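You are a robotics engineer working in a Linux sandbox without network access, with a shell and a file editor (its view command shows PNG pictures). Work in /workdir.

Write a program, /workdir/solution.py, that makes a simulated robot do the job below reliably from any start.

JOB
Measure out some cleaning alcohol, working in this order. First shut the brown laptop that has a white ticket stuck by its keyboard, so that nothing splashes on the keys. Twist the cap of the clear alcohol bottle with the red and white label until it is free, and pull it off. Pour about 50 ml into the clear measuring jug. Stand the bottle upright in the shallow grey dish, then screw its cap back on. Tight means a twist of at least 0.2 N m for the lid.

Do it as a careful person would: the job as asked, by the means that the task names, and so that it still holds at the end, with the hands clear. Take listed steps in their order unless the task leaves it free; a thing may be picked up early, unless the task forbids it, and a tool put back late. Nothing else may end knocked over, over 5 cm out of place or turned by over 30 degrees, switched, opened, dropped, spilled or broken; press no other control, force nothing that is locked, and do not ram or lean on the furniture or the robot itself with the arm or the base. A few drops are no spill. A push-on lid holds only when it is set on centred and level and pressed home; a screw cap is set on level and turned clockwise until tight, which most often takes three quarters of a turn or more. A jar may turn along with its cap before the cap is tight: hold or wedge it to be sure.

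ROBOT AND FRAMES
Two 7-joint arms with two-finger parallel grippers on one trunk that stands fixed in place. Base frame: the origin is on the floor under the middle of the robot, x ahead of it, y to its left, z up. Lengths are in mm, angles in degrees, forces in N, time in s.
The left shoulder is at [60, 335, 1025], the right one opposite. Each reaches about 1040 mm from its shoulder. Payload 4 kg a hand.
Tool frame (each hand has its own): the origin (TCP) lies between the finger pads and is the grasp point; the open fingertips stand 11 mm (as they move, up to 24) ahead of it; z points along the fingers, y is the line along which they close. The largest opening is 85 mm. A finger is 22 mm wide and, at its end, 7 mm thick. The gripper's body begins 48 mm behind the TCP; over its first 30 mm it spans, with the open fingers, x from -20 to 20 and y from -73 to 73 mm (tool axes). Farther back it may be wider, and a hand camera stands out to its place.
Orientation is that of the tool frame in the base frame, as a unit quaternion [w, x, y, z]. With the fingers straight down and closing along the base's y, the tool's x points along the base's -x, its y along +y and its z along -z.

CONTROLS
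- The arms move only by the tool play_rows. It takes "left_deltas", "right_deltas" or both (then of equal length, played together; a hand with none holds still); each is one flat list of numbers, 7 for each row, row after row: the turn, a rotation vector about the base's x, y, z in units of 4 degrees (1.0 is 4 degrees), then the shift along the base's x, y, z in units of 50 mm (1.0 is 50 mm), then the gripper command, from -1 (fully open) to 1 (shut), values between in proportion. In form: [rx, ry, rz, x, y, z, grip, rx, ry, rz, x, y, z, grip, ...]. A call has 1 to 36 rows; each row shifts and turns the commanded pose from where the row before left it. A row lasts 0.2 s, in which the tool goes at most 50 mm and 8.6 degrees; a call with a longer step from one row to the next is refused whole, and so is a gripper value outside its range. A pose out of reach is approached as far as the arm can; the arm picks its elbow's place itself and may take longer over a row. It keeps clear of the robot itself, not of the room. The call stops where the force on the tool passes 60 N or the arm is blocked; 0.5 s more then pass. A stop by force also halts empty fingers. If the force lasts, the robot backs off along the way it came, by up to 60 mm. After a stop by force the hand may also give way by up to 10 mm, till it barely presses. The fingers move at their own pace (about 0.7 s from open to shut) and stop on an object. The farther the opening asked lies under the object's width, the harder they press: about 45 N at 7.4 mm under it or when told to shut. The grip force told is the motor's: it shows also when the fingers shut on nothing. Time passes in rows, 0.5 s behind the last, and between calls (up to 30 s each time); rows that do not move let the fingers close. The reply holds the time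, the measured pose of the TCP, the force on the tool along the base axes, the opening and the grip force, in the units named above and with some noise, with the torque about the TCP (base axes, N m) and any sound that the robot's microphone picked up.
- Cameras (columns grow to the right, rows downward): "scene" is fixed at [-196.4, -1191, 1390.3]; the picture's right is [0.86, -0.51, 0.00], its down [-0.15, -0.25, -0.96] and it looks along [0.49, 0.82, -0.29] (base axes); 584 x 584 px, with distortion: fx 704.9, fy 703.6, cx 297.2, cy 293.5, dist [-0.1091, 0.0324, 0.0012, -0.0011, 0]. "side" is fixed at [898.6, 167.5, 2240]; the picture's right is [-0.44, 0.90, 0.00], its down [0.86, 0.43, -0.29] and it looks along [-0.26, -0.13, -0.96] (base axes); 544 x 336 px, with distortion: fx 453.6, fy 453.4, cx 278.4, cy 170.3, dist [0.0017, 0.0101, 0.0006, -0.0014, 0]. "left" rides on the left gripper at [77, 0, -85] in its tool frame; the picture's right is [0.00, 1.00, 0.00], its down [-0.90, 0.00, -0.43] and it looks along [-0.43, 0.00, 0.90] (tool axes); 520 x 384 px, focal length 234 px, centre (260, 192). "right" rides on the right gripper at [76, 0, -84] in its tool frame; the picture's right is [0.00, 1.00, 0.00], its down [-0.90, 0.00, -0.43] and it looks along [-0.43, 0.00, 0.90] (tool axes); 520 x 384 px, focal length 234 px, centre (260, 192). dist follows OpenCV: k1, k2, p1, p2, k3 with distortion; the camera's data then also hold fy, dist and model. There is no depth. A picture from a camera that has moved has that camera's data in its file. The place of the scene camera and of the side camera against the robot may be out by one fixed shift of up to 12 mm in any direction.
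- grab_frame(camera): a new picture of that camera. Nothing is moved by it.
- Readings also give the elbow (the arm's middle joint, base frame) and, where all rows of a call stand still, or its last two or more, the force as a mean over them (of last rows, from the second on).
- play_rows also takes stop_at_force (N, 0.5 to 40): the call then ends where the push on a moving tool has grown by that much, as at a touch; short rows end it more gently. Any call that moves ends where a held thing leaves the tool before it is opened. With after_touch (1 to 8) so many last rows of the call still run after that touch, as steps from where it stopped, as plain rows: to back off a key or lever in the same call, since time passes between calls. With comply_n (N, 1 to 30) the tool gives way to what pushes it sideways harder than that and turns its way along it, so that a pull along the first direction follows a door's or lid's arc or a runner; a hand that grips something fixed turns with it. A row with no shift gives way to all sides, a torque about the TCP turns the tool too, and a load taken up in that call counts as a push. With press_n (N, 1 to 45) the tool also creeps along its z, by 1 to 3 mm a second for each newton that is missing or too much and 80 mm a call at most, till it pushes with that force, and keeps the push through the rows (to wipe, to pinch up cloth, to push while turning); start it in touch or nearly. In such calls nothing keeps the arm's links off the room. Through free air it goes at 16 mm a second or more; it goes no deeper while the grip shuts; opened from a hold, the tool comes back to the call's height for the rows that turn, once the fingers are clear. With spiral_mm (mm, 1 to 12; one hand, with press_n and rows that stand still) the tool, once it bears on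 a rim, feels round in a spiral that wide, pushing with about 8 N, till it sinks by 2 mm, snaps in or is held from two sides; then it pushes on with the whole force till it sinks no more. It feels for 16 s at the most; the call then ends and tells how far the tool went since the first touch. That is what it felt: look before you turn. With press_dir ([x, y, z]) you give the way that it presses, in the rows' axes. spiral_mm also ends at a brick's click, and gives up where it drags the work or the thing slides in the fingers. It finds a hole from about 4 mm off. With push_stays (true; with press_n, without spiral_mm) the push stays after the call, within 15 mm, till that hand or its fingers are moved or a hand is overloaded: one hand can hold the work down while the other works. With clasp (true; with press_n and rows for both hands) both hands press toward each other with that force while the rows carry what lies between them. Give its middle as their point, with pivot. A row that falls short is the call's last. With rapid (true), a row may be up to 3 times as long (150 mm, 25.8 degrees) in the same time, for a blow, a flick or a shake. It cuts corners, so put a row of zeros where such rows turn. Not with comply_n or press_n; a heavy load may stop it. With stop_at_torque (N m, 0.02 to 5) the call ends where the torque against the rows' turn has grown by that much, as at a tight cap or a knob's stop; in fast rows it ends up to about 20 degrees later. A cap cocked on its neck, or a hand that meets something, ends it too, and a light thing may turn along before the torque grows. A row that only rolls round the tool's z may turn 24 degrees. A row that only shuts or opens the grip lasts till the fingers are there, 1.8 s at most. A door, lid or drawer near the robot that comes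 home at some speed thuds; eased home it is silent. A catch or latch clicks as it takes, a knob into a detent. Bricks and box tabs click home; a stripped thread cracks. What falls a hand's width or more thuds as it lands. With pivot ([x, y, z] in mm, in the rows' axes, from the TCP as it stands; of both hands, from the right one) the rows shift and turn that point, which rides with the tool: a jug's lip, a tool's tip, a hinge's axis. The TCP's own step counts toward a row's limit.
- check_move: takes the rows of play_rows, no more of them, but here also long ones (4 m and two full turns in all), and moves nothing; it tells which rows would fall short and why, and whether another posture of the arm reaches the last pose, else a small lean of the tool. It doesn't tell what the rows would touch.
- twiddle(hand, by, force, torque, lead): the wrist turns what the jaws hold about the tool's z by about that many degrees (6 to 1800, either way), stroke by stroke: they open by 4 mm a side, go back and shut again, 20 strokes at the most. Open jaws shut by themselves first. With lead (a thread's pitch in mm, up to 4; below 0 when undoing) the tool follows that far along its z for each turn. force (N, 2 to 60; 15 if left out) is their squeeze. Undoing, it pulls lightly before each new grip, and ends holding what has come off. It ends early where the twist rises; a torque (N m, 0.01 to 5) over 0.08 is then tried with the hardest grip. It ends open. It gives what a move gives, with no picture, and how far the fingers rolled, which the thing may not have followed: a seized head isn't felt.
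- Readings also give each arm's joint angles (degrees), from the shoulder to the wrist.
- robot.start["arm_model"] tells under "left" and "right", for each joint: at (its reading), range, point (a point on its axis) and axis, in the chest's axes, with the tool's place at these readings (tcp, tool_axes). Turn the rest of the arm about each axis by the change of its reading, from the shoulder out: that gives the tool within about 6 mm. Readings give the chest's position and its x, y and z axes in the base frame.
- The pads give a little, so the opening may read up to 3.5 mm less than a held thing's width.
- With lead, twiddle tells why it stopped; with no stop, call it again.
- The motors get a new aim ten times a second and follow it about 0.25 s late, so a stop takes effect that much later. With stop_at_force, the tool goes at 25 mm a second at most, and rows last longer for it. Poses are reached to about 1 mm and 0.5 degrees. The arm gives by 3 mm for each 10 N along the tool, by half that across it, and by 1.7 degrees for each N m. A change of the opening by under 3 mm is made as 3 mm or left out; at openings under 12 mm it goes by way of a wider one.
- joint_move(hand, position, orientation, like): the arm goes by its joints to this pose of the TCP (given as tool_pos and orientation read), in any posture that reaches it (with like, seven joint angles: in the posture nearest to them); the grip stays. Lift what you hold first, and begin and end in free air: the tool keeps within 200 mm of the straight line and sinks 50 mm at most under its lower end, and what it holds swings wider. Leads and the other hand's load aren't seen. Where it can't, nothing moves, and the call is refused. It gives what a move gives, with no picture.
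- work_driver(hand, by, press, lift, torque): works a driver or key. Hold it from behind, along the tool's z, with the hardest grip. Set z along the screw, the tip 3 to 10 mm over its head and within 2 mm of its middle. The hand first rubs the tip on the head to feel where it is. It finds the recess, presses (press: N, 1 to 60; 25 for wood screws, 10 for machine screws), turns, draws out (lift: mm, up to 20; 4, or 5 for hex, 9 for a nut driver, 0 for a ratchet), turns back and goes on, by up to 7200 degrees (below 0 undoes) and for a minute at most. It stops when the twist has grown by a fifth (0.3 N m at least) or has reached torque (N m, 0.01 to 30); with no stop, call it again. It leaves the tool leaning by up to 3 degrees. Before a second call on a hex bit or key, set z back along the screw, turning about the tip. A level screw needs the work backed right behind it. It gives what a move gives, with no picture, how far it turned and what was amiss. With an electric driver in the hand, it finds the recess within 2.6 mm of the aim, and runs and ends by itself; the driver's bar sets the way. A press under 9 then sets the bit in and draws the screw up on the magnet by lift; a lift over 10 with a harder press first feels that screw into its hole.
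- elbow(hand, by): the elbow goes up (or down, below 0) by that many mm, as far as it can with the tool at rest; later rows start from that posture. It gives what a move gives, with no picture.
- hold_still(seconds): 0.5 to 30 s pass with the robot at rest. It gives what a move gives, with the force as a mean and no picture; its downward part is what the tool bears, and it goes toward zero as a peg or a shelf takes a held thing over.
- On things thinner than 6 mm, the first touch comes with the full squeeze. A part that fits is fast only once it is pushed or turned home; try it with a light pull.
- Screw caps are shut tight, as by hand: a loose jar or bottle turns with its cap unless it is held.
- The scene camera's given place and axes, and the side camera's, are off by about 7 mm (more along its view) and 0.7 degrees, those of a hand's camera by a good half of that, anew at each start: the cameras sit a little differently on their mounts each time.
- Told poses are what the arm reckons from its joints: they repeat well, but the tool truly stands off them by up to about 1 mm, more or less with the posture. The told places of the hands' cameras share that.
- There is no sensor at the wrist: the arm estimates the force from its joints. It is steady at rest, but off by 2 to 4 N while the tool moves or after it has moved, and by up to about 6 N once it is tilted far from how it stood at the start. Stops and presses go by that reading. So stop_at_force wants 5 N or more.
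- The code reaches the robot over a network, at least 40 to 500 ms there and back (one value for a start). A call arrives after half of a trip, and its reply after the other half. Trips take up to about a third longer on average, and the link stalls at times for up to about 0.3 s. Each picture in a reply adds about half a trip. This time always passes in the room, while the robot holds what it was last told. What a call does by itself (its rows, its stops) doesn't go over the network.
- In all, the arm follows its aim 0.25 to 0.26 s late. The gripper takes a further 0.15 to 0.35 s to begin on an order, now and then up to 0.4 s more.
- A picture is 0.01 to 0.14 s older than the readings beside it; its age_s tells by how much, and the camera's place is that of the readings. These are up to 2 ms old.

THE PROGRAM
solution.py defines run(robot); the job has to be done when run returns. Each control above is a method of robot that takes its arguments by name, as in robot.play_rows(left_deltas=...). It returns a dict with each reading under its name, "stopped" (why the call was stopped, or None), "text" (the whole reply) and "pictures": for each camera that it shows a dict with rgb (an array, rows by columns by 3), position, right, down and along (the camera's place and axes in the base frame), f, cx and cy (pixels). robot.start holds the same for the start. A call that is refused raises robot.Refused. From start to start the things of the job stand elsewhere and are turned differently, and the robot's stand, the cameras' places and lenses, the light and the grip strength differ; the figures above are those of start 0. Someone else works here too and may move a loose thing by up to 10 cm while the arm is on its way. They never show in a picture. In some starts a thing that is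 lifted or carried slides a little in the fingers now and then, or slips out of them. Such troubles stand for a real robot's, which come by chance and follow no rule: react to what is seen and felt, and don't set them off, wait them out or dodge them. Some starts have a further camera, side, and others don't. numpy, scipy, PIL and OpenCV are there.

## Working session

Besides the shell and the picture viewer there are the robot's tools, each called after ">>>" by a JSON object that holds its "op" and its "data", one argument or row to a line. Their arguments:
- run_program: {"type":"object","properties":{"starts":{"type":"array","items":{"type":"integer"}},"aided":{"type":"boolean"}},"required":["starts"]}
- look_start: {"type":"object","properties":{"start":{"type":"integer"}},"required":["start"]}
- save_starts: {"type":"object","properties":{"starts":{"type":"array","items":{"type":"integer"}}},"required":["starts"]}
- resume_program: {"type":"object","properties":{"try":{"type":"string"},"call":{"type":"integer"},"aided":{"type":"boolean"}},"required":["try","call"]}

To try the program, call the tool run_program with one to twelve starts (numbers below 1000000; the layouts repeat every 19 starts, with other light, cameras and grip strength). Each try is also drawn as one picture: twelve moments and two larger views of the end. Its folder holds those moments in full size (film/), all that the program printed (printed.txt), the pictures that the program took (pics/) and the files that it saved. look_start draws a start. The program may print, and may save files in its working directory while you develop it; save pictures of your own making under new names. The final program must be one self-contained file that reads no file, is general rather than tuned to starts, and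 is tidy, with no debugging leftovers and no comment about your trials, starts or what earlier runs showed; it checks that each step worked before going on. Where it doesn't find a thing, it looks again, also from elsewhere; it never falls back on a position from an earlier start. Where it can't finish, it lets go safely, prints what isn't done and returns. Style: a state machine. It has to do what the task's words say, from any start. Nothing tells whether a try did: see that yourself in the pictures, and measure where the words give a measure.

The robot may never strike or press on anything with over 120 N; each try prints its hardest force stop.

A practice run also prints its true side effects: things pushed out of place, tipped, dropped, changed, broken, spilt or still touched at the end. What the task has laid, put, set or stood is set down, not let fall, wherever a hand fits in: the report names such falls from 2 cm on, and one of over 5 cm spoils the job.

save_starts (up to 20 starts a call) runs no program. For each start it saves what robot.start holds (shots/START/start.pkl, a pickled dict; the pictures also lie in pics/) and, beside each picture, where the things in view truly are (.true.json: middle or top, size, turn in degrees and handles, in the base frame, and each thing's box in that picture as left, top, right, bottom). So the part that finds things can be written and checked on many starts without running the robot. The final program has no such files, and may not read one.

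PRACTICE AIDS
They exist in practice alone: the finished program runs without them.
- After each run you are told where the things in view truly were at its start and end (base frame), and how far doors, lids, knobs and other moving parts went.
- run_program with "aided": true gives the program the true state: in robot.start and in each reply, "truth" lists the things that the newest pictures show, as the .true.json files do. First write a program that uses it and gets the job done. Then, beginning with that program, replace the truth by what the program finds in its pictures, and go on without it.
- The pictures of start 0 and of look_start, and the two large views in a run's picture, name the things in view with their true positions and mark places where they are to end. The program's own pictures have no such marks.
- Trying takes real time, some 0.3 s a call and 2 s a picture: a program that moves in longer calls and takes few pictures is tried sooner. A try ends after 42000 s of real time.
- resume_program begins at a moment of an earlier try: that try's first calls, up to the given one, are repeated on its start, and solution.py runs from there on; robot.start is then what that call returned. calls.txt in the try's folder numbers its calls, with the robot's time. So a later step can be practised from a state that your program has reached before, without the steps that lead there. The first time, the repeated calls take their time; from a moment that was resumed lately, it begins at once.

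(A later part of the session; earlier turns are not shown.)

```bash
cd /workdir && sed -n 1,520p src/g_job.py
```

```text
# ---------------------------------------------------------------- the job

# Stations for a hand: its place, azimuth and pitch.
PARKED = {"left": ((370, 260, 1150), 0, 36), "right": ((380, -400, 1130), 15, 42)}
SURVEY = [[("left", *PARKED["left"]), ("right", (430, -130, 1130), -10, 44), ("right", *PARKED["right"])],
          [("left", (440, 380, 1180), -25, 45), ("right", (450, -330, 1160), -15, 55)],
          [("left", (380, 150, 1200), 5, 60), ("right", (350, -200, 1200), 20, 60), ("right", (330, -520, 1200), 35, 45)]]
WAIT_BACK, CLEAR_OF_CAP, MOST_SLIDE, MOST_ASTRAY, READY_TILT = 130.0, 24.0, 16.0, 42.0, 50.0
LEAD, TIGHT_TORQUE = 3.5, 0.6
WANTED_ML, ML_PER_MM = 50.0, np.pi * BOTTLE["inner"] ** 2 / 1000
RUN_OUT = 0.69  # the share of what stands above the lip that runs out in one go
MOST_VISITS = 15


def brink(level):
    """The tilt at which liquid that stands this high in the upright bottle comes to the lip."""
    return 99.7 - 0.222 * level


class Job:
    """A state machine: each state is a method that does one step, checks it, and names the next state."""

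    def __init__(self, robot):
        self.body = Body(robot)
        self.left, self.right = (self.body.arms[hand] for hand in HANDS)
        self.things = dict.fromkeys(SHAPES)
        self.desk = self.lid = self.spots = self.watched = self.cap_view = self.jug_at_home = None
        self.bottle = self.cap = None  # where they last stood or lay
        self.held = self.held_cap = None  # how they sit in the hands
        self.azimuth = self.aim = self.seat = None
        self.full = self.level = self.planned = self.tilted = None
        self.tilt_error, self.blocked = 0.0, []
        self.capped, self.lifted, self.poor_grip = True, False, False
        self.stray = False  # the cap is off and not standing upright at a place chosen for it
        self.lid_shut = self.poured = self.tight = self.left_standing = False

    def in_dish(self):
        if self.lifted or not (self.bottle and self.things["dish"]):
            return False
        off = np.abs(self.things["dish"].own(self.bottle.foot)[:2])
        return bool(np.all(off < np.array(DISH["half"]) - BOTTLE["radius"] + 2))

    def at_bottle(self):
        return np.linalg.norm(self.body.pose("left")[0] - self.bottle_now().at(GRIP_HEIGHT)) < WAIT_BACK + 20

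    def needs_regrip(self):
        """Whether the grip has proved poor, or the bottle has slid too far in it for pouring."""
        return self.poor_grip or (not self.poured and -self.held.foot @ self.held.axis > GRIP_HEIGHT + MOST_SLIDE)

    def next_step(self):
        """The state that takes the job on from where it stands."""
        placed = self.poured and self.in_dish()
        if not self.lid_shut:
            return "survey"
        if self.left_standing:
            return "put_jug_back" if self.jug_astray() else "report"
        if self.held_cap and (self.stray or not placed or self.held_cap.axis @ CAP_IN_TOOL.axis < 0.92):
            return "put_cap_down"
        if self.stray:
            return "fetch_cap" if self.cap_view else "search_cap"
        if placed and self.at_bottle() and (self.tight or not self.capped):
            return "let_go" if self.tight else "set_cap" if self.held_cap else "fetch_cap"
        if not self.held:
            return "go_to_bottle"
        if self.needs_regrip():
            return "regrip"
        if self.poured:
            return "tighten" if placed else "go_to_dish"
        return "measure" if self.tilted else "uncap" if self.capped else "go_to_jug"

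    # -- finding things

    def survey(self):
        body, views = self.body, []
        if self.desk is None:
            for hand in HANDS:
                body.correct_mount(hand)
        found = dict.fromkeys(SHAPES)
        for stations in SURVEY:
            for hand, *where in stations:
                body.swing(hand, station(*where))
                if body.opening(hand) < 80:
                    body.grip(hand, 85.0)
                views.append(body.look(hand))
            self.bottle = self.bottle or find_bottle(views, np.arange(600, 950, 12), True)
            if self.bottle is None:
                continue
            self.desk = self.bottle.foot[2]
            for view in views:
                hide_bottle(view, self.bottle)
            for name, middle in (("laptop", (800, 200)), ("dish", (650, -100)), ("jug", (650, -200))):
                found[name] = found[name] or find_shape(name, views, np.array([*middle, self.desk]), 450)
                self.things[name] = found[name] or self.things[name]
            if all(self.things.values()):
                self.watched = views[-1] if self.lid is None else None
                self.lid = lid_angle(views, self.things["laptop"])
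                self.spots = bare_spots(views, self.things["dish"].origin)
                return "shut_lid"
        raise Trouble("not everything was found")

    def on_desk(self, place):
        return np.append(place[:2], self.desk)

    def bottle_now(self):
        return self.held.carried_by(self.body.pose("left")) if self.held else self.bottle

    def obstacles(self):
        """What the right hand has to keep clear of."""
        left = arm_body(self.left, self.body.pose("left"), self.body.opening("left"))
        return np.vstack([jug_body(self.things["jug"], 20), laptop_body(self.things["laptop"]),
                          bottle_body(self.bottle_now()), beyond_desk(self.spots), left])

    def look_past_left(self, correct_mount=False):
        """A picture of the right camera without the left arm and the bottle."""
        body, view = self.body, self.body.look("right")
        if correct_mount:
            body.mounts["right"] = fit_mount(view, self.bottle_now(), body.mounts["right"])
            view.mount_at(body.mounts["right"])
        hide_bottle(view, self.bottle_now())
        for sphere in arm_body(self.left, body.pose("left"), body.opening("left")):
            view.hide(surface(sphere[None]))
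        return view

    def rise(self, hand, height=TRAVEL_HEIGHT):
        """Lifts a hand to a height at which it clears everything on the desk."""
        self.body.follow(hand, self.body.arms[hand].column(self.body.pose(hand), self.desk + height)[1:])
        if self.body.pose(hand)[0][2] < self.desk + TRAVEL_HEIGHT - 35:
            raise Trouble(f"the {hand} hand did not come up")
        if self.held_cap and not self.body.holds("right"):
            raise Trouble("the cap is not in the hand")

    def travel(self, pose, *onward, hand="right"):
        """Takes a hand over everything on the desk to a pose from which it can go on to the others.
        Where the arm needs a new posture for that, it goes higher and by its joints."""
        body, arm = self.body, self.body.arms[hand]
        self.rise(hand)
        here, down = body.pose(hand), arm.column(pose, self.desk + TRAVEL_HEIGHT)[::-1]
        way, angle = (600, 75) if self.held_cap else (120, 50)
        near = apart(here[0], pose[0]) < way and np.linalg.norm(rotvec(pose[1] @ here[1].T)) < angle
        if body.wound(hand) or not (near and body.can_follow(hand, route(here, *down, *onward))):
            down = arm.column(pose, self.desk + SWING_HEIGHT)[::-1]
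            self.rise(hand, SWING_HEIGHT)
            body.swing(hand, *down, *onward)
        body.move(hand, *down, step=26)

    def park(self, hand):
        pose = station(*PARKED[hand])
        if not self.body.arrived(hand, pose):
            self.travel(pose, hand=hand)

    def watch(self, name, left_poses):
        """Finds the jug or the dish with the right camera, from out of the way of these poses of the left hand."""
        avoid = np.vstack([self.obstacles()] + [arm_body(self.left, pose, 60) for pose in left_poses]
                          + [bottle_body(self.held.carried_by(pose)) for pose in left_poses])
        before = self.on_desk(self.things[name].origin)
        self.body.asked["right"] = 85.0
        for pose, span in zip(vantages(self.right, before, avoid), (130, 130, 250, 400)):
            self.travel(pose)
            self.watched = self.look_past_left(correct_mount=True)
            found = find_shape(name, [self.watched], before, span)
            if found:
                self.things[name] = found
                return apart(found.origin, before)
        raise Trouble(f"the {name} was not found")

    def unmoved(self, name):
        return still_there(name, self.things[name], self.watched, self.look_past_left())

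    # -- the laptop

    def shut_lid(self):
        body, laptop = self.body, self.things["laptop"]
        side = 60 if laptop.own(self.bottle.foot)[1] < 100 else -90

        def on_lid(angle):
            c, s = np.cos(np.radians(angle)), np.sin(np.radians(angle))
            r = LAPTOP["lid"] - np.interp(angle, [45, 88], [35, 15])
            tip = laptop.point([-r * c + 5 * s, side, LAPTOP["hinge"] + r * s + 5 * c])
            axes = tool_axes(laptop.yaw, np.interp(angle, [0, 45, 90], [78, 48, 45]))
            return tip - fingertip(0) * axes[:, 2], axes

        start = on_lid(self.lid + 18)
        body.asked["left"] = 0.0
        over = moved(start, [-60, 0, 100])
        body.move("left", over, moved(start, 60 * UP))
        if self.watched and not self.unmoved("laptop"):
            body.move("left", over)
            return "survey"
        body.move("left", start)
        stuck = body.follow("left", [on_lid(a) for a in np.arange(self.lid + 16, 5, -2)])
        if not stuck:
            body.touch("left", -45 * UP, 15)
        place, axes = body.pose("left")
        gap = (place + fingertip(0) * axes[:, 2])[2] - self.desk - LAPTOP["shut"]
        body.asked["left"] = 85.0
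        body.shift("left", max(220 - gap, 60) * UP)
        if gap > 12 or find_shape("laptop", [body.look("left")], laptop.origin, 30):
            raise Trouble("the lid is not shut")
        self.lid_shut = True
        return self.next_step()

    # -- the bottle

    def go_to_bottle(self):
        """Looks for the bottle from over the place where the left hand is to come in."""
        body = self.body
        self.park("right")
        self.azimuth = hold_azimuth(body.arms, self.bottle.foot, self.things["jug"])
        for back, up in ((WAIT_BACK, 170), (220, 220), (60, 300)):
            self.travel(moved(grasp_pose(self.bottle.foot, self.azimuth, back), up * UP),
                        *(grasp_pose(self.bottle.foot, self.azimuth, b) for b in (WAIT_BACK, 0)), hand="left")
            seen = find_bottle([body.look("left")], [self.bottle.foot[2]], self.capped)
            if seen:
                off, self.bottle = apart(seen.foot, self.bottle.foot), seen
                return "take_bottle" if off < 25 and back == WAIT_BACK else "go_to_bottle"
        raise Trouble("the bottle was not found standing")

    def take_bottle(self):
        body, views = self.body, []
        for back, step in ((WAIT_BACK, 35), (60, 20), (0, 15)):
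            body.move("left", grasp_pose(self.bottle.foot, self.azimuth, back), step=step)
            views.append(body.look("left"))
            seen = fit_standing(views[-1:], self.bottle, self.capped, 2 if back == WAIT_BACK else 0.5)
            if seen is None or apart(seen.foot, self.bottle.foot) > 8:
                body.shift("left", (back - WAIT_BACK) * heading(self.azimuth))
                return "go_to_bottle"
            self.bottle = seen
        seen, body.mounts["left"] = fit_with_mount(views, self.bottle, self.capped, body.mounts["left"])
        self.bottle = seen or self.bottle
        view, bottle = self.grip_bottle()
        if self.full is None:
            self.desk = self.bottle.foot[2]
            self.seat = cap_height(view, bottle) or CAP["seat"]
            self.full = self.level = liquid_level(view, bottle)
            if self.full is None:
                self.release_bottle()
                raise Trouble("the liquid's level cannot be seen")
        return self.next_step()

    def grip_bottle(self):
        body = self.body
        body.move("left", grasp_pose(self.bottle.foot, self.azimuth), step=8)
        body.grip("left", BOTTLE_GRIP)
        self.held = self.bottle.in_tool(body.pose("left"))
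        return self.check_bottle()

    def release_bottle(self):
        self.body.grip("left", 85.0)
        self.held, self.lifted, self.poor_grip = None, False, False
        self.body.shift("left", -WAIT_BACK * heading(self.azimuth), step=20)

    def check_bottle(self):
        """Measures how the bottle sits in the left hand; gives the picture and the bottle."""
        view = self.body.look("left")
        seen = self.body.holds("left") and fit_held(view, self.bottle_now(), self.capped)
        if not seen:
            self.poor_grip = True
            raise Trouble("the bottle is not seen in the hand")
        self.held = seen.in_tool(view.tool)
        return view, seen

    def hold_at(self, foot, azimuth):
        return holding(self.held, Round(foot), azimuth, HOLD_PITCH)

    def lift(self):
        """Takes the bottle straight up, till its foot clears everything on the desk."""
        self.lifted = True
        self.body.move("left", self.hold_at(self.on_desk(self.bottle_now().foot) + CARRY_HEIGHT * UP, self.azimuth),
                       step=20, degrees=4)

    def carry(self, foot, azimuth):
        """Takes the lifted bottle across to a place, and down."""
        self.azimuth = azimuth
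        self.body.move("left", self.hold_at(self.on_desk(foot) + CARRY_HEIGHT * UP, azimuth), self.hold_at(foot, azimuth),
                       step=20, degrees=4)

    def regrip(self):
        """Stands the bottle where it was taken from and lets go of it."""
        if self.lifted:
            self.lift()
            self.carry(self.bottle.at(60), hold_azimuth(self.body.arms, self.bottle.foot, self.things["jug"]))
            if not self.body.touch("left", -70 * UP, 6):
                raise Trouble("the bottle did not come to stand")
        self.release_bottle()
        return self.next_step()

    # -- pouring

    def go_to_jug(self):
        aim, azimuth, _ = pour_plan(self.left, self.held, self.things["jug"])
        poses = [pour_pose(self.held, aim, azimuth, tilt) for tilt in (0, 45, 90)]
        raised = self.hold_at(self.on_desk(self.bottle_now().foot) + CARRY_HEIGHT * UP, self.azimuth)
        if self.watch("jug", poses + between(raised, moved(poses[0], 35 * UP), 150, 90) + [raised]) > 25:
            return "go_to_jug"
        if pour_plan(self.left, self.held, self.things["jug"])[2]:
            return "bring_jug_nearer"
        self.lift()
        self.check_bottle()
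        if self.needs_regrip():
            return "regrip"
        self.aim, azimuth, _ = pour_plan(self.left, self.held, self.things["jug"])
        self.carry(self.held.carried_by(pour_pose(self.held, self.aim, azimuth, 0)).foot, azimuth)
        self.check_bottle()
        return "regrip" if self.needs_regrip() else "pour"

    def slide_jug(self, place):
        """Slides the jug by its rim, if it still stands where it was seen."""
        body, jug = self.body, self.things["jug"]
        body.asked["right"] = 40.0
        self.travel(moved(rim_pose(self.right, Placed(*self.on_desk(jug.origin), jug.yaw)), 45 * UP))
        seen = find_shape("jug", [self.look_past_left()], self.on_desk(jug.origin), 30)
        if seen and apart(seen.origin, jug.origin) < 8 and not body.touch("right", -45 * UP, 8):
            body.grip("right", 0.0)
            body.shift("right", (place - jug.origin) * [1, 1, 0], step=6)
            body.grip("right", 40.0)
            self.things["jug"] = Placed(*place, jug.yaw)
        self.rise("right")

    def bring_jug_nearer(self):
        self.jug_at_home = self.jug_at_home or self.things["jug"]
        self.slide_jug(within_reach(self.left, self.held, self.things["jug"]).origin)
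        return "go_to_jug"

    def jug_astray(self):
        return bool(self.jug_at_home) and apart(self.things["jug"].origin, self.jug_at_home.origin) > MOST_ASTRAY

    def put_jug_back(self):
        self.watch("jug", [])
        if not self.jug_astray():
            return self.next_step()
        self.slide_jug(self.jug_at_home.origin)
        return "put_jug_back"

    def tilt(self, first, last, step):
        return [pour_pose(self.held, self.aim, self.azimuth, tilt)
                for tilt in np.linspace(first, last, int(np.ceil(abs(last - first) / step)) + 1)[1:]]

    def tilt_for(self, level):
        return brink(self.level - (self.level - level) / RUN_OUT)

    def pour(self):
        """Tilts the bottle for a few seconds, just so far that what is still wanted runs out."""
        body = self.body
        body.move("left", pour_pose(self.held, self.aim, self.azimuth, 0), *self.tilt(0, READY_TILT, 5), step=20)
        self.check_bottle()
        if self.needs_regrip() or not self.unmoved("jug"):
            body.move("left", *self.tilt(READY_TILT, 0, 5), step=20)
            return self.next_step()
        self.planned = self.full - WANTED_ML / ML_PER_MM
        self.tilted = self.tilt_for(self.planned) + self.tilt_error
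        dry = brink(self.level) + self.tilt_error - 4
        rising = self.tilt(READY_TILT, dry, 5) + self.tilt(dry, self.tilted, 1.5)
        stopped, reached = body.follow("left", rising + rising[-1:] * 22), self.bottle_now().lean()
        if stopped or abs(reached - self.tilted) > 1.5:
            self.planned, self.poor_grip = None, True
        body.move("left", *self.tilt(reached, reached - 8, 3), *self.tilt(reached - 8, 0, 6), step=20, degrees=7)
        return "measure"

    def poured_ml(self):
        return (self.full - self.level) * ML_PER_MM

    def measure(self):
        """Reads the level, and learns from it how the next tilt has to differ from the rule."""
        self.body.rest(1.5)
        level = liquid_level(*self.check_bottle())
        if self.needs_regrip():
            return "regrip"
        if level and self.planned:
            self.tilt_error = np.clip(self.tilted - self.tilt_for(level), -4, 4)
        self.level, self.tilted = level or min(self.planned or self.level, LOWEST_LEVEL), None
        self.poured = self.poured_ml() > WANTED_ML - 5
        return "pour" if self.lifted and not self.poured else self.next_step()

    # -- the dish

    def go_to_dish(self):
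        dish = self.on_desk(self.things["dish"].origin)
        azimuth = hold_azimuth(self.body.arms, dish, self.things["jug"])
        self.lift()
        self.carry(dish - WAIT_BACK * heading(azimuth) + 75 * UP, azimuth)
        self.check_bottle()
        return "go_to_dish" if self.watch("dish", [grasp_pose(dish, azimuth)]) > 25 else "stand_bottle"

    def stand_bottle(self):
        body, dish = self.body, self.things["dish"]
        body.move("left", self.hold_at(dish.origin + 60 * UP, self.azimuth), step=20)
        self.check_bottle()
        body.move("left", self.hold_at(dish.origin + 22 * UP, self.azimuth), step=10)
        if not self.unmoved("dish") or not body.touch("left", -28 * UP, 6):
            return "go_to_dish"
        bottle = self.check_bottle()[1]
        if bottle.foot[2] > self.desk + DISH["rim"] - 3:
            return "go_to_dish"
        self.bottle = Round(bottle.foot)
        self.release_bottle()
        self.check_standing()
        return self.next_step()

    def check_standing(self):
        """Measures where the bottle stands before the open left hand; gives the picture."""
        view = self.body.look("left")
        seen = fit_standing([view], self.bottle, self.capped, 1)
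        if seen is None:
            raise Trouble("the bottle is not seen standing where it was left")
        self.bottle = seen
        return view

    # -- the cap

    def seen_cap_height(self):
        """The height of the cap on the bottle, as the left camera sees it; None if it sees none."""
        view = self.body.look("left")
        return cap_height(view, self.held and fit_held(view, self.bottle_now(), True) or self.bottle_now())

    def lose_cap(self, last):
        self.cap, self.held_cap, self.cap_view = settled(last, self.desk), None, None
        self.capped, self.stray = False, True
        return "search_cap"

    def check_cap(self):
        """Measures how the cap sits in the right hand; gives the picture."""
        view = self.body.look("right")
        cap, match = fit_cap([view], self.held_cap.carried_by(view.tool), view.tool[1][:, 2], (3, 0.01, 1, 0.01))
        if not self.body.holds("right"):
            raise Trouble("the cap is not in the hand")
        if match > 0.5:
            self.held_cap = cap.in_tool(view.tool)
        return view

    def go_over_cap(self, height, first, last):
        """Takes the open right hand over the cap, for strokes between two azimuths; gives the bottle as it sees it."""
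        self.body.asked["right"] = 60.0
        strokes = [cap_pose(self.bottle.at(height), a) for a in (first, last, first, last)]
        self.travel(cap_pose(self.bottle.at(height + 40), (first + last) / 2), *strokes)
        self.body.move("right", cap_pose(self.bottle.at(height + 40), first))
        cap, match = fit_cap([self.body.look("right")], Round(self.bottle.at(height)), heading(0), (4, 4, 0.5, 0.01), 14)
        self.body.asked["right"] = CAP_RELEASE
        return Round(cap.at(-height)) if match > 0.5 else self.bottle

    def stroke(self, bottle, height, first, last, step, lead=0.0, **options):
        """Swings the right hand round the neck from one azimuth to another."""
        angles = np.linspace(first, last, int(abs(last - first) / step) + 2)[1:]
        return self.body.follow("right", [cap_pose(bottle.at(height + lead * (a - first) / 360), a) for a in angles],
                                **options)

    def grip_cap(self, bottle, height, azimuth):
        self.body.move("right", cap_pose(bottle.at(height), azimuth), step=12)
        self.body.grip("right", CAP_GRIP)
        if not self.body.holds("right"):
            raise Trouble("the cap is not between the fingers")

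    def uncap(self):
        body = self.body
        low, high = stroke_range(self.right, self.bottle, self.azimuth)
        height = self.seen_cap_height()
        if height is None:
            return self.lose_cap(self.bottle)
        bottle = self.go_over_cap(height, low, high)
        for turned in np.arange(high - low, 1000, high - low):
            self.grip_cap(bottle, height, low)
            self.stroke(bottle, height, low, high, 5, LEAD)
            height = self.seen_cap_height() or height
            if turned >= 350 or height > self.seat + 3.4:
                gripped = body.pose("right")
                if not body.touch("right", 8 * UP, 8):
                    self.held_cap, self.capped = Round(bottle.at(height)).in_tool(gripped), False
                    body.touch("right", 20 * UP, 10)
                    self.rise("right")
                    self.check_cap()
                    return self.next_step()
                if not body.holds("right"):
                    return self.lose_cap(self.bottle)
                body.move("right", gripped)
            body.grip("right", CAP_RELEASE)
            self.stroke(bottle, height, high, low, 7)
        raise Trouble("the cap does not come free")

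    def put_cap_down(self):
        body, dish = self.body, self.on_desk(self.things["dish"].origin)
        obstacles = self.obstacles()
        if righting_pitch(self.held_cap.axis)[1] > 0.7:
            jug = within_reach(self.left, BOTTLE_IN_TOOL, self.things["jug"])
            obstacles = np.vstack([obstacles, jug_body(jug, 20), bottle_body(Round(dish))] + [
                arm_body(self.left, grasp_pose(foot, hold_azimuth(body.arms, foot, self.things["jug"]), back), 85)
                for foot in (self.bottle.foot, dish) for back in (0, WAIT_BACK)])
        spots = [(self.on_desk(spot), clutter) for spot, clutter in self.spots]
        here = body.pose("right")[0]
        pose = rest_pose(self.right, self.held_cap, spots, (here, dish), obstacles)
        self.travel(moved(pose, 14 * UP))
        if not body.touch("right", -22 * UP, 6) or body.pose("right")[0][2] > pose[0][2] + 10:
            self.spots = [s for s in self.spots if apart(s[0], pose[0]) > 50]
            raise Trouble("there is no bare desk under the cap")
        self.cap = settled(self.held_cap.carried_by(body.pose("right")), self.desk)
        body.grip("right", 60.0)
        self.held_cap = None
        body.shift("right", 70 * UP, step=20)
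        self.stray = not self.spot_cap() or self.cap.axis[2] < 0.9
        self.rise("right")
        return self.next_step()

    def spot_cap(self):
        """Looks for the cap with the right camera; tells whether it lies about as it was thought to."""
        view, before = self.look_past_left(), self.cap
        seen = find_cap(view, self.desk, self.things["laptop"], before)
        self.cap, self.cap_view = seen or before, seen and view
        return bool(seen) and apart(seen.foot, before.foot) < 15 and seen.axis @ before.axis > 0.95

    def clear_left(self):
        """Takes the left hand off the standing bottle and out of the way."""
        if self.held:
            self.release_bottle()
        self.park("left")

    def search_cap(self):
        """Looks for the cap on the bottle's neck, then from above, round the place where it was last seen."""
        self.park("right")
        if self.at_bottle() and self.seen_cap_height():
            self.capped, self.stray = True, False
```

```bash
cd /workdir && sed -n 520,700p src/g_job.py; cat src/f_plan.py
```

```text
            self.capped, self.stray = True, False
            return self.next_step()
        self.clear_left()
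        self.body.asked["right"] = 85.0
        for shift in ((0, 0, 0), (-200, 0, 0), (0, -250, 0), (0, 250, 0), (150, 0, 0)):
            for pose in vantages(self.right, self.on_desk(self.cap.foot) + shift, self.obstacles())[:6:5]:
                if self.right.slack(pose) > 0:
                    self.travel(pose)
                    self.spot_cap()
                    if self.cap_view:
                        return "fetch_cap"
        print("The cap was not found on the desk.")
        return "give_up"

    def fetch_cap(self):
        body = self.body
        if self.stray:
            self.clear_left()
        self.stray, stray = True, self.stray
        azimuth, pitch = best_grasp(self.right, self.cap, self.obstacles(), self.cap_view, self.blocked)
        body.asked["right"] = 60.0
        self.travel(moved(cap_grasp(self.cap, azimuth, pitch), 70 * UP), cap_grasp(self.cap, azimuth, pitch))
        if not self.spot_cap():
            return self.next_step()
        self.blocked.append(azimuth)
        body.asked["right"] = CAP_RELEASE
        body.move("right", moved(cap_grasp(self.cap, azimuth, pitch), 35 * UP), step=15)
        body.touch("right", -35 * UP, 10)
        endways = abs(self.cap.axis @ body.pose("right")[1][:, 1]) > 0.7
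        body.grip("right", CAP["height"] - 8 if endways else CAP_GRIP)
        self.held_cap = self.cap.in_tool(body.pose("right"))
        if not body.holds("right"):
            raise Trouble("the cap is not in the hand")
        self.stray, self.blocked = stray, []
        self.rise("right")
        return self.next_step()

    def check_cap_from_left(self, offset):
        """Measures from the side how the cap sits in the right hand, whose arm reckons places off by offset."""
        if not self.body.holds("right"):
            raise Trouble("the cap is not in the hand")
        view, tool = self.body.look("left"), moved(self.body.pose("right"), -offset)
        view.hide_finger(tool, self.body.opening("right"), np.sign((view.eye - tool[0]) @ tool[1][:, 1]))
        cap, match = fit_cap([view], self.held_cap.carried_by(tool), tool[1][:, 2], (3, 0.01, 3, 5), 16)
        if match > 0.5:
            self.held_cap = cap.in_tool(tool)
        return self.held_cap.carried_by(self.body.pose("right"))

    def set_cap(self):
        """Sets the cap on the neck, lined up from above by the right camera and from the side by the left."""
        body = self.body
        azimuth = stroke_range(self.right, self.bottle, self.azimuth)[1]
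        body.grip("left", 85.0)
        self.held = None
        self.check_standing()
        body.move("left", moved(grasp_pose(self.bottle.foot, self.azimuth, 22), 22 * UP), step=20)
        self.check_standing()
        self.travel(cap_pose(self.bottle.at(BOTTLE["mouth"] + 15) - 50 * heading(azimuth), azimuth),
                    *hooking_path(self.held_cap, self.bottle.at(BOTTLE["mouth"]), azimuth))
        view = self.check_cap()
        view.hide(self.held_cap.carried_by(view.tool).corners(CAP["radius"] + 2, 0, CAP["height"]))
        neck = fit_neck(view, self.bottle) or self.bottle
        offset = neck.foot - self.bottle.foot
        body.move("right", cap_pose(neck.at(BOTTLE["mouth"] + 15), azimuth, self.held_cap), step=15)
        for aside in (0, 1.2, -1.2):
            for _ in range(3):
                body.move("right", cap_pose(neck.at(BOTTLE["mouth"] + 6), azimuth, self.held_cap), step=4)
                cap = self.check_cap_from_left(offset)
                if apart(cap.foot, neck.foot) < 2 and cap.lean() < 3:
                    break
            path = hooking_path(self.held_cap, neck.at(BOTTLE["mouth"]) + aside * heading(azimuth + 90), azimuth)
            body.move("right", path[0], step=3, degrees=4)
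            body.follow("right", path[1:], stop_at_force=7)
            if self.check_cap_from_left(offset).foot[2] < neck.at(BOTTLE["mouth"] - 6)[2]:
                body.grip("right", CAP_RELEASE)
                self.held_cap, self.capped = None, True
                self.rise("right")
                self.grip_bottle()
                return self.next_step()
            body.shift("right", 6 * UP, step=3)
        raise Trouble("the cap does not go over the neck")

    def tighten(self):
        """Turns the cap down till it is on its seat and has twice resisted."""
        body = self.body
        low, high = stroke_range(self.right, self.bottle, self.azimuth)
        height, seated, jammed = self.seen_cap_height(), 0, 0
        if height is None:
            return self.lose_cap(self.bottle)
        bottle = self.go_over_cap(height, high, low)
        for _ in range(int(540 / (high - low)) + 3):
            self.grip_cap(bottle, height, high)
            stopped = self.stroke(bottle, height - 0.5, high, low, 4, LEAD, stop_at_torque=TIGHT_TORQUE)
            reached = azimuth_of(body.pose("right")[1][:, 2])
            body.grip("right", CAP_RELEASE)
            body.shift("right", CLEAR_OF_CAP * UP, step=12)
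            before, height = height, self.seen_cap_height()
            if height is None:
                raise Trouble("no cap is seen on the bottle")
            seated += height < self.seat + 0.5
            jammed += bool(stopped) and not seated and height > before - 0.3
            self.tight = seated >= (2 if stopped else 3)
            if self.tight or jammed == 2:
                break
            self.stroke(bottle, height + CLEAR_OF_CAP, reached, high, 7)
        self.rise("right")
        return self.next_step() if self.tight else "uncap"

    # -- ends

    def let_go(self):
        if self.held:
            self.release_bottle()
        self.check_standing()
        self.body.shift("left", 150 * UP)
        self.left_standing = self.in_dish()
        return self.next_step()

    def recover(self):
        """Sees what the hands still hold and takes them clear."""
        body = self.body
        body.rest(1)
        if self.desk is None:
            return "survey"
        if self.held and not body.holds("left"):
            self.bottle = Round(self.on_desk(self.bottle_now().foot)) if self.lifted else self.bottle
            self.release_bottle()
        if self.lifted and self.bottle_now().lean() > 20:
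            body.move("left", pour_pose(self.held, self.aim, self.azimuth, 0))
        if self.held_cap and not body.holds("right"):
            self.lose_cap(self.held_cap.carried_by(body.pose("right")))
        if not self.held_cap:
            body.grip("right", max(body.asked["right"], CAP_RELEASE))
        self.park("right")
        if not self.held:
            self.rise("left", SWING_HEIGHT)
        return self.next_step()

    def give_up(self):
        """Sets down what the hands hold and takes them clear."""
        for needed, step in ((self.held_cap, self.put_cap_down), (self.lifted, self.regrip),
                             (self.lid_shut, lambda: self.park("right")), (self.lid_shut, self.clear_left)):
            with contextlib.suppress(Trouble, self.body.robot.Refused):
                if needed:
                    step()
        return "report"

    def report(self):
        steps = {"shutting the laptop": self.lid_shut, "pouring 50 ml": self.poured,
                 "standing the bottle in the dish": self.in_dish(), "screwing the cap back on": self.tight,
                 "the last look at the bottle": self.left_standing, "putting the jug back": not self.jug_astray()}
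        if self.full:
            print(f"About {self.poured_ml():.0f} ml were poured.")
        missing = [step for step, done in steps.items() if not done]
        print(f"Not done: {', '.join(missing)}." if missing else "The job is done.")
        return "done"


def run(robot):
    job, state, visits = Job(robot), "survey", collections.Counter()
    while state != "done":
        visits[state] += 1
        if visits[state] > MOST_VISITS:
            state = "give_up"
        try:
            state = getattr(job, state)()
        except (Trouble, robot.Refused) as trouble:
            print(f"{state}: {trouble}")
            state = "recover"


# ---------------------------------------------------------------- poses

HOLD_PITCH, CAP_PITCH = 12.0, 50.0
PITCHES = (30, 40, CAP_PITCH, 70, 90, 105, 120)  # at which a cap on the desk may be taken
CAP_IN_TOOL = Round([-11.6, 0, 23.3], tool_axes(0, CAP_PITCH).T @ UP)
BOTTLE_GRIP, CAP_GRIP, CAP_RELEASE = 52.0, 22.0, 44.0
STREAM_THROW, RIM_ROOM = 20.0, 10.0
WATCH_HEIGHT, WATCH_BACK = 300.0, 195.0
TRAVEL_HEIGHT, SWING_HEIGHT, CARRY_HEIGHT = 245.0, 340.0, 190.0


# Bodies are rows of spheres: x, y, z and radius.

def hand_body(pose, opening):
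    gap = opening / 2
    fingers = [(0, side * y, z, r) for side in (1, -1)
               for y, z, r in ((gap + 2, 12, 12), (gap + 8, -15, 16), (30 + gap * 0.55, -50, 26))]
    rest = [(-10, 0, -100, 45), (75, 0, -95, 28), (45, 0, -145, 45)] + [(0, 0, z, 48) for z in (-150, -200, -255, -310)]
    spheres = np.array(fingers + rest, float)
    return np.column_stack([spheres[:, :3] @ pose[1].T + pose[0], spheres[:, 3]])


def arm_body(arm, pose, opening):
    forearm = line(*arm.elbow_and_wrist(pose), 5)[0]
    return np.vstack([hand_body(pose, opening), np.column_stack([forearm, np.full(5, 50)])])


def bottle_body(bottle):
    return np.array([[*bottle.at(height), r] for height, r in ((25, 34), (60, 34), (95, 34), (130, 24), (158, 17))])


def jug_body(jug, spread):
    """The jug, with room for its handle within spread degrees of where it is."""
    wall = [(a, *sphere) for a in range(0, 360, 20) for sphere in ((58, 133, 14), (42, 95, 20), (38, 55, 20), (36, 20, 18))]
    handle = [(a, *sphere) for a in range(-spread, spread + 1, 20) for sphere in ((78, 105, 24), (70, 55, 28))]
    return np.array([[*jug.point(out * heading(a) + height * UP), r] for a, out, height, r in wall + handle])


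def laptop_body(laptop):
    """The rim of the shut laptop."""
    r = LAPTOP["shut"] / 2 - 2
    rim = joined(sides((r - LAPTOP["depth"], -r), (r - LAPTOP["half"], LAPTOP["half"] - r), r + 2, r))[0]
    return np.column_stack([laptop.point(rim), np.full(len(rim), r)])


def beyond_desk(spots):
    """Room for whatever stands at the right end of the desk, past the last bare place."""
    bare = np.array([spot for spot, clutter in spots if clutter < 0.15])
    (front, end, top), back = bare.min(0), bare[:, 0].max()
    middles = box(np.arange(front, back + 60, 40), end - np.array([125, 180, 235]), (top + 65,))
    return np.column_stack([middles, np.full(len(middles), 60)])


def room(a, b):
    return float((np.linalg.norm(a[:, None, :3] - b[:, :3], axis=2) - a[:, None, 3] - b[:, 3]).min())


def surface(body):
    ways = unit(box((-1, 0.01, 1), (-1, 0, 1), (-1, 0, 1)))
    return (body[:, None, :3] + body[:, None, 3:] * ways).reshape(-1, 3)


def aligning(a, b):
    """The smallest turn that takes the direction a to b."""
    return from_rotvec(np.degrees(np.arccos(np.clip(a @ b, -1, 1))) * unit(np.cross(a, b) + [1e-9, 0, 0]))


def station(place, azimuth, pitch):
    return np.array(place, float), tool_axes(azimuth, pitch)


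def holding(held, target, azimuth, pitch):
    """The tool's pose that puts a round thing, given in the tool's frame, at the target."""
    axes = tool_axes(azimuth, pitch)
    axes = aligning(axes @ held.axis, target.axis) @ axes
    return target.foot - axes @ held.foot, axes


def grasp_pose(foot, azimuth, back=0.0):
    return foot + GRIP_HEIGHT * UP - back * heading(azimuth), tool_axes(azimuth, HOLD_PITCH)


BOTTLE_IN_TOOL = Round((0, 0, 0)).in_tool(grasp_pose(np.zeros(3), 0))


def cap_pose(underside, azimuth, held=CAP_IN_TOOL):
    return holding(held, Round(underside), azimuth, CAP_PITCH)


def hooking_path(held, mouth, azimuth):
    """Poses that tip the cap, hook its near edge over the neck, push it forward, and level it as it goes down."""
    stations = [holding(held, Round(mouth + out * heading(azimuth) + up * UP, turn(heading(azimuth + 90), tip) @ UP),
                        azimuth, CAP_PITCH)
                for out, up, tip in ((-3, 6, -15), (-3, 1.3, -15), (2.2, 1, -15), (2.2, -3, -6), (0, -6, 0), (0, -10.5, 0))]
    return stations[:1] + route(*stations, step=1.1, degrees=2.5)


def stroke_range(arm, bottle, hold_azimuth):
    """The azimuths between which the right hand can turn the cap, beside the holding hand."""
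    natural = azimuth_of(bottle.foot - arm.shoulder)
    free = [a for a in np.arange(natural - 45, natural + 61, 5) if a > hold_azimuth + 38
            and min(arm.slack(cap_pose(bottle.at(CAP["seat"] + up), a)) for up in (0, 40)) > 8]
    return (free[0], min(free[-1], free[0] + 90)) if free else (natural, natural)


def hold_azimuth(arms, foot, jug):
    """From where the left hand best holds the bottle at this place."""
    obstacle = jug_body(jug, 180)

    def merit(azimuth):
        poses = [grasp_pose(foot, azimuth, back) for back in (0, 65, 130)]
        slack = min(arms["left"].slack(pose) for pose in poses)
        free = min(room(hand_body(pose, 85), obstacle) for pose in poses)
        low, high = stroke_range(arms["right"], Round(foot), azimuth)
        return 3 * min(slack, 14) + 3 * min(free, 25) + 0.5 * (high - low) - 0.2 * abs(azimuth + 70)

    return max(np.arange(-120, 1, 5.0), key=merit)


def pour_pose(held, aim, azimuth, tilt):
    """The left tool's pose at a tilt. It turns about a point from which the stream falls on the aim
    while the lower knuckle stays over the jug's rim."""
    upright = holding(held, Round((0, 0, 0)), azimuth, HOLD_PITCH)
    level = np.zeros(3), turn(heading(azimuth), 90) @ upright[1]
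    stream = held.carried_by(level).at(BOTTLE["mouth"]) + STREAM_THROW * heading(azimuth - 90)
    over = max(-surface(hand_body(level, 60))[:, 2].min(), upright[0][2]) + RIM_ROOM
    return aim - stream * [1, 1, 0] + (JUG["height"] + over) * UP, turn(heading(azimuth), tilt) @ upright[1]


def pour_plan(arm, held, jug):
    """The aim on the jug's floor, as near its middle as the arm reaches, the left hand's azimuth,
    and by how much the jug is still too far away."""
    natural = azimuth_of(jug.origin - arm.shoulder)

    def slack(aim, azimuth):
        return min(arm.slack(pour_pose(held, aim, azimuth, tilt)) for tilt in (0, 50, 95))

    for nearer in range(0, 29, 4):
        aim = jug.origin - nearer * heading(natural)
        azimuth = max(natural + np.arange(-20, 31, 2), key=lambda a: min(slack(aim, a), 40) - 0.1 * abs(a - natural))
        if slack(aim, azimuth) > 12:
            break
    return aim, azimuth, max(8 - slack(aim, azimuth), 0)


def within_reach(arm, held, jug):
    """The jug, brought so much nearer that the left arm can pour into it."""
    way = (pour_plan(arm, held, jug)[2] + 5) * heading(azimuth_of(arm.shoulder - jug.origin))
    return Placed(*(jug.origin + way), jug.yaw)


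def rim_pose(arm, jug):
    """The right tool's pose round the jug's wall, on a side away from the handle and the spout."""
    natural = azimuth_of(jug.origin - arm.shoulder)

    def posed(azimuth, side):
        axes = turn(heading(azimuth), -6 * side) @ tool_axes(azimuth, 55)
        corner = jug.origin + (JUG["radius"] - 3) * heading(azimuth + 90 * side) + (JUG["height"] - 17) * UP
        return corner - axes @ [-11, 0, fingertip(0)], axes

    def merit(choice):
        across = abs(np.sin(np.radians(choice[0] + 90 * choice[1] - jug.yaw)))
        return 100 * across + 2 * min(arm.slack(posed(*choice)), 30) - 0.2 * abs(choice[0] - natural)

    return posed(*max([(natural + a, side) for a in range(-50, 51, 10) for side in (1, -1)], key=merit))


def way_down(arm, pose, obstacles):
    """How much room the right hand has as it comes straight down to a pose."""
    poses = [moved(pose, up * UP) for up in (0, 60, 130, 200)]
    return min(min(arm.slack(p), room(hand_body(p, CAP_RELEASE), obstacles)) for p in poses)


def cap_grasp(cap, azimuth, pitch):
    """The right tool's pose round a cap on the desk, with the fingertips clear of the desk."""
    axes = tool_axes(azimuth, pitch)
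    place = cap.at(CAP["middle"]) - axes @ CAP_IN_TOOL.at(CAP["middle"])
    tips = place + box((-11, 11), (0,), (fingertip(CAP["height"]),)) @ axes.T
    return place + max(0, cap.lowest() + 3 - tips[:, 2].min()) * UP, axes


def righting_pitch(axis):
    """The hand's pitch at which a cap with this axis in the tool's frame is nearest to upright, and how near."""
    up, pitch = max(((tool_axes(0, pitch) @ axis)[2], pitch) for pitch in range(PITCHES[0], PITCHES[-1] + 1, 5))
    return pitch, up


def first_in_reach(arm, choices, merit, posed):
    """The choice of most merit among those to whose pose the arm gets down."""
    for choice in sorted(choices, key=merit, reverse=True)[:60]:
        pose = posed(*choice)
        if arm.gets_down(pose, pose[0][2] + SWING_HEIGHT - 20):
            return choice
    raise Trouble("the right arm does not reach there")


def best_grasp(arm, cap, obstacles, view, blocked):
    """The azimuth and pitch at which to take the cap so that it can be turned toward upright.
    It keeps away from azimuths that were found blocked."""
    natural = azimuth_of(cap.foot - arm.shoulder)
    lying = abs(cap.axis[2]) < 0.5
    azimuths = azimuth_of(cap.axis) + np.arange(0, 360, 90) if lying else natural + np.arange(-75, 106, 15)
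    under = np.append(cap.at(CAP["middle"])[:2], cap.lowest())
    finger_places = box((-12, -6, 0, 6), (-31, -27, -23, 23, 27, 31), (0,))

    def merit(choice):
        pose = cap_grasp(cap, *choice)
        clutter = cluttered(view, under + finger_places @ turn(UP, choice[0]).T, under + disc(24, 50)).mean()
        clutter += sum(heading(choice[0]) @ heading(azimuth) > 0.85 for azimuth in blocked)
        free = way_down(arm, pose, obstacles)
        ease = min(free, 35) - 0.6 * abs(choice[1] - CAP_PITCH) + 8 * np.cos(np.radians(choice[0] - natural - 15))
        return (4 * min(free, 10) - 60 * clutter + 100 * righting_pitch(cap.axis @ pose[1])[1]
                + ease * (1 if cap.axis[2] > 0.5 else 0.2))

    choice = first_in_reach(arm, [(a, pitch) for a in azimuths for pitch in PITCHES], merit,
                            lambda *choice: cap_grasp(cap, *choice))
    if way_down(arm, cap_grasp(cap, *choice), obstacles) < -8:
        raise Trouble("there is no room to take the cap")
    return choice


def rest_pose(arm, held, spots, between_places, obstacles):
    """The right tool's pose that lays the cap, as nearly upright as it can, on a bare place
    with room round it for the next grasp."""
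    pitch, up = righting_pitch(held.axis)
    asides = range(-45, 76, 20) if pitch <= 90 else (105, 125, 145, 215, 235, 255)

    def posed(spot, _, aside, pitch=pitch):
        axes = tool_axes(azimuth_of(spot - arm.shoulder) + aside, pitch)
        cap = held.carried_by((np.zeros(3), axes))
        return spot - cap.at(CAP["middle"]) * [1, 1, 0] - cap.lowest() * UP, axes

    def merit(choice):
        spot, clutter, aside = choice
        uses = {(aside, pitch), (aside, CAP_PITCH)} if up > 0.7 else {(aside, pitch), (aside, 90), (aside + 180, 90)}
        free = min(way_down(arm, posed(spot, clutter, *use), obstacles) for use in uses)
        detour = sum(apart(spot, place) for place in (*between_places, arm.shoulder))
        return 3 * min(free, 32) - 500 * clutter - 0.05 * abs(aside - 15) - 0.04 * detour

    roomy = [(spot, clutter) for spot, clutter in spots if room(np.array([[*(spot + 60 * UP), 30]]), obstacles) > 20
             and arm.slack(posed(spot, clutter, asides[3])) > -30]
    choices = [(*s, aside) for s in sorted(roomy, key=lambda s: s[1])[:150] for aside in asides]
    return posed(*first_in_reach(arm, choices, merit, posed))


def vantages(arm, target, obstacles):
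    """Poses, the best first, from which the right hand's camera looks down on a place on the desk."""
    natural = azimuth_of(target - arm.shoulder)

    def posed(azimuth):
        return target + WATCH_HEIGHT * UP - WATCH_BACK * heading(azimuth), tool_axes(azimuth, CAP_PITCH)

    def merit(azimuth):
        free = room(arm_body(arm, posed(azimuth), 85), obstacles)
        return 2 * min(arm.slack(posed(azimuth)), 50) + 2 * min(free, 90) - 0.3 * abs(azimuth - natural - 20)

    return [posed(azimuth) for azimuth in sorted(natural + np.arange(-30, 101, 13), key=merit, reverse=True)]
```

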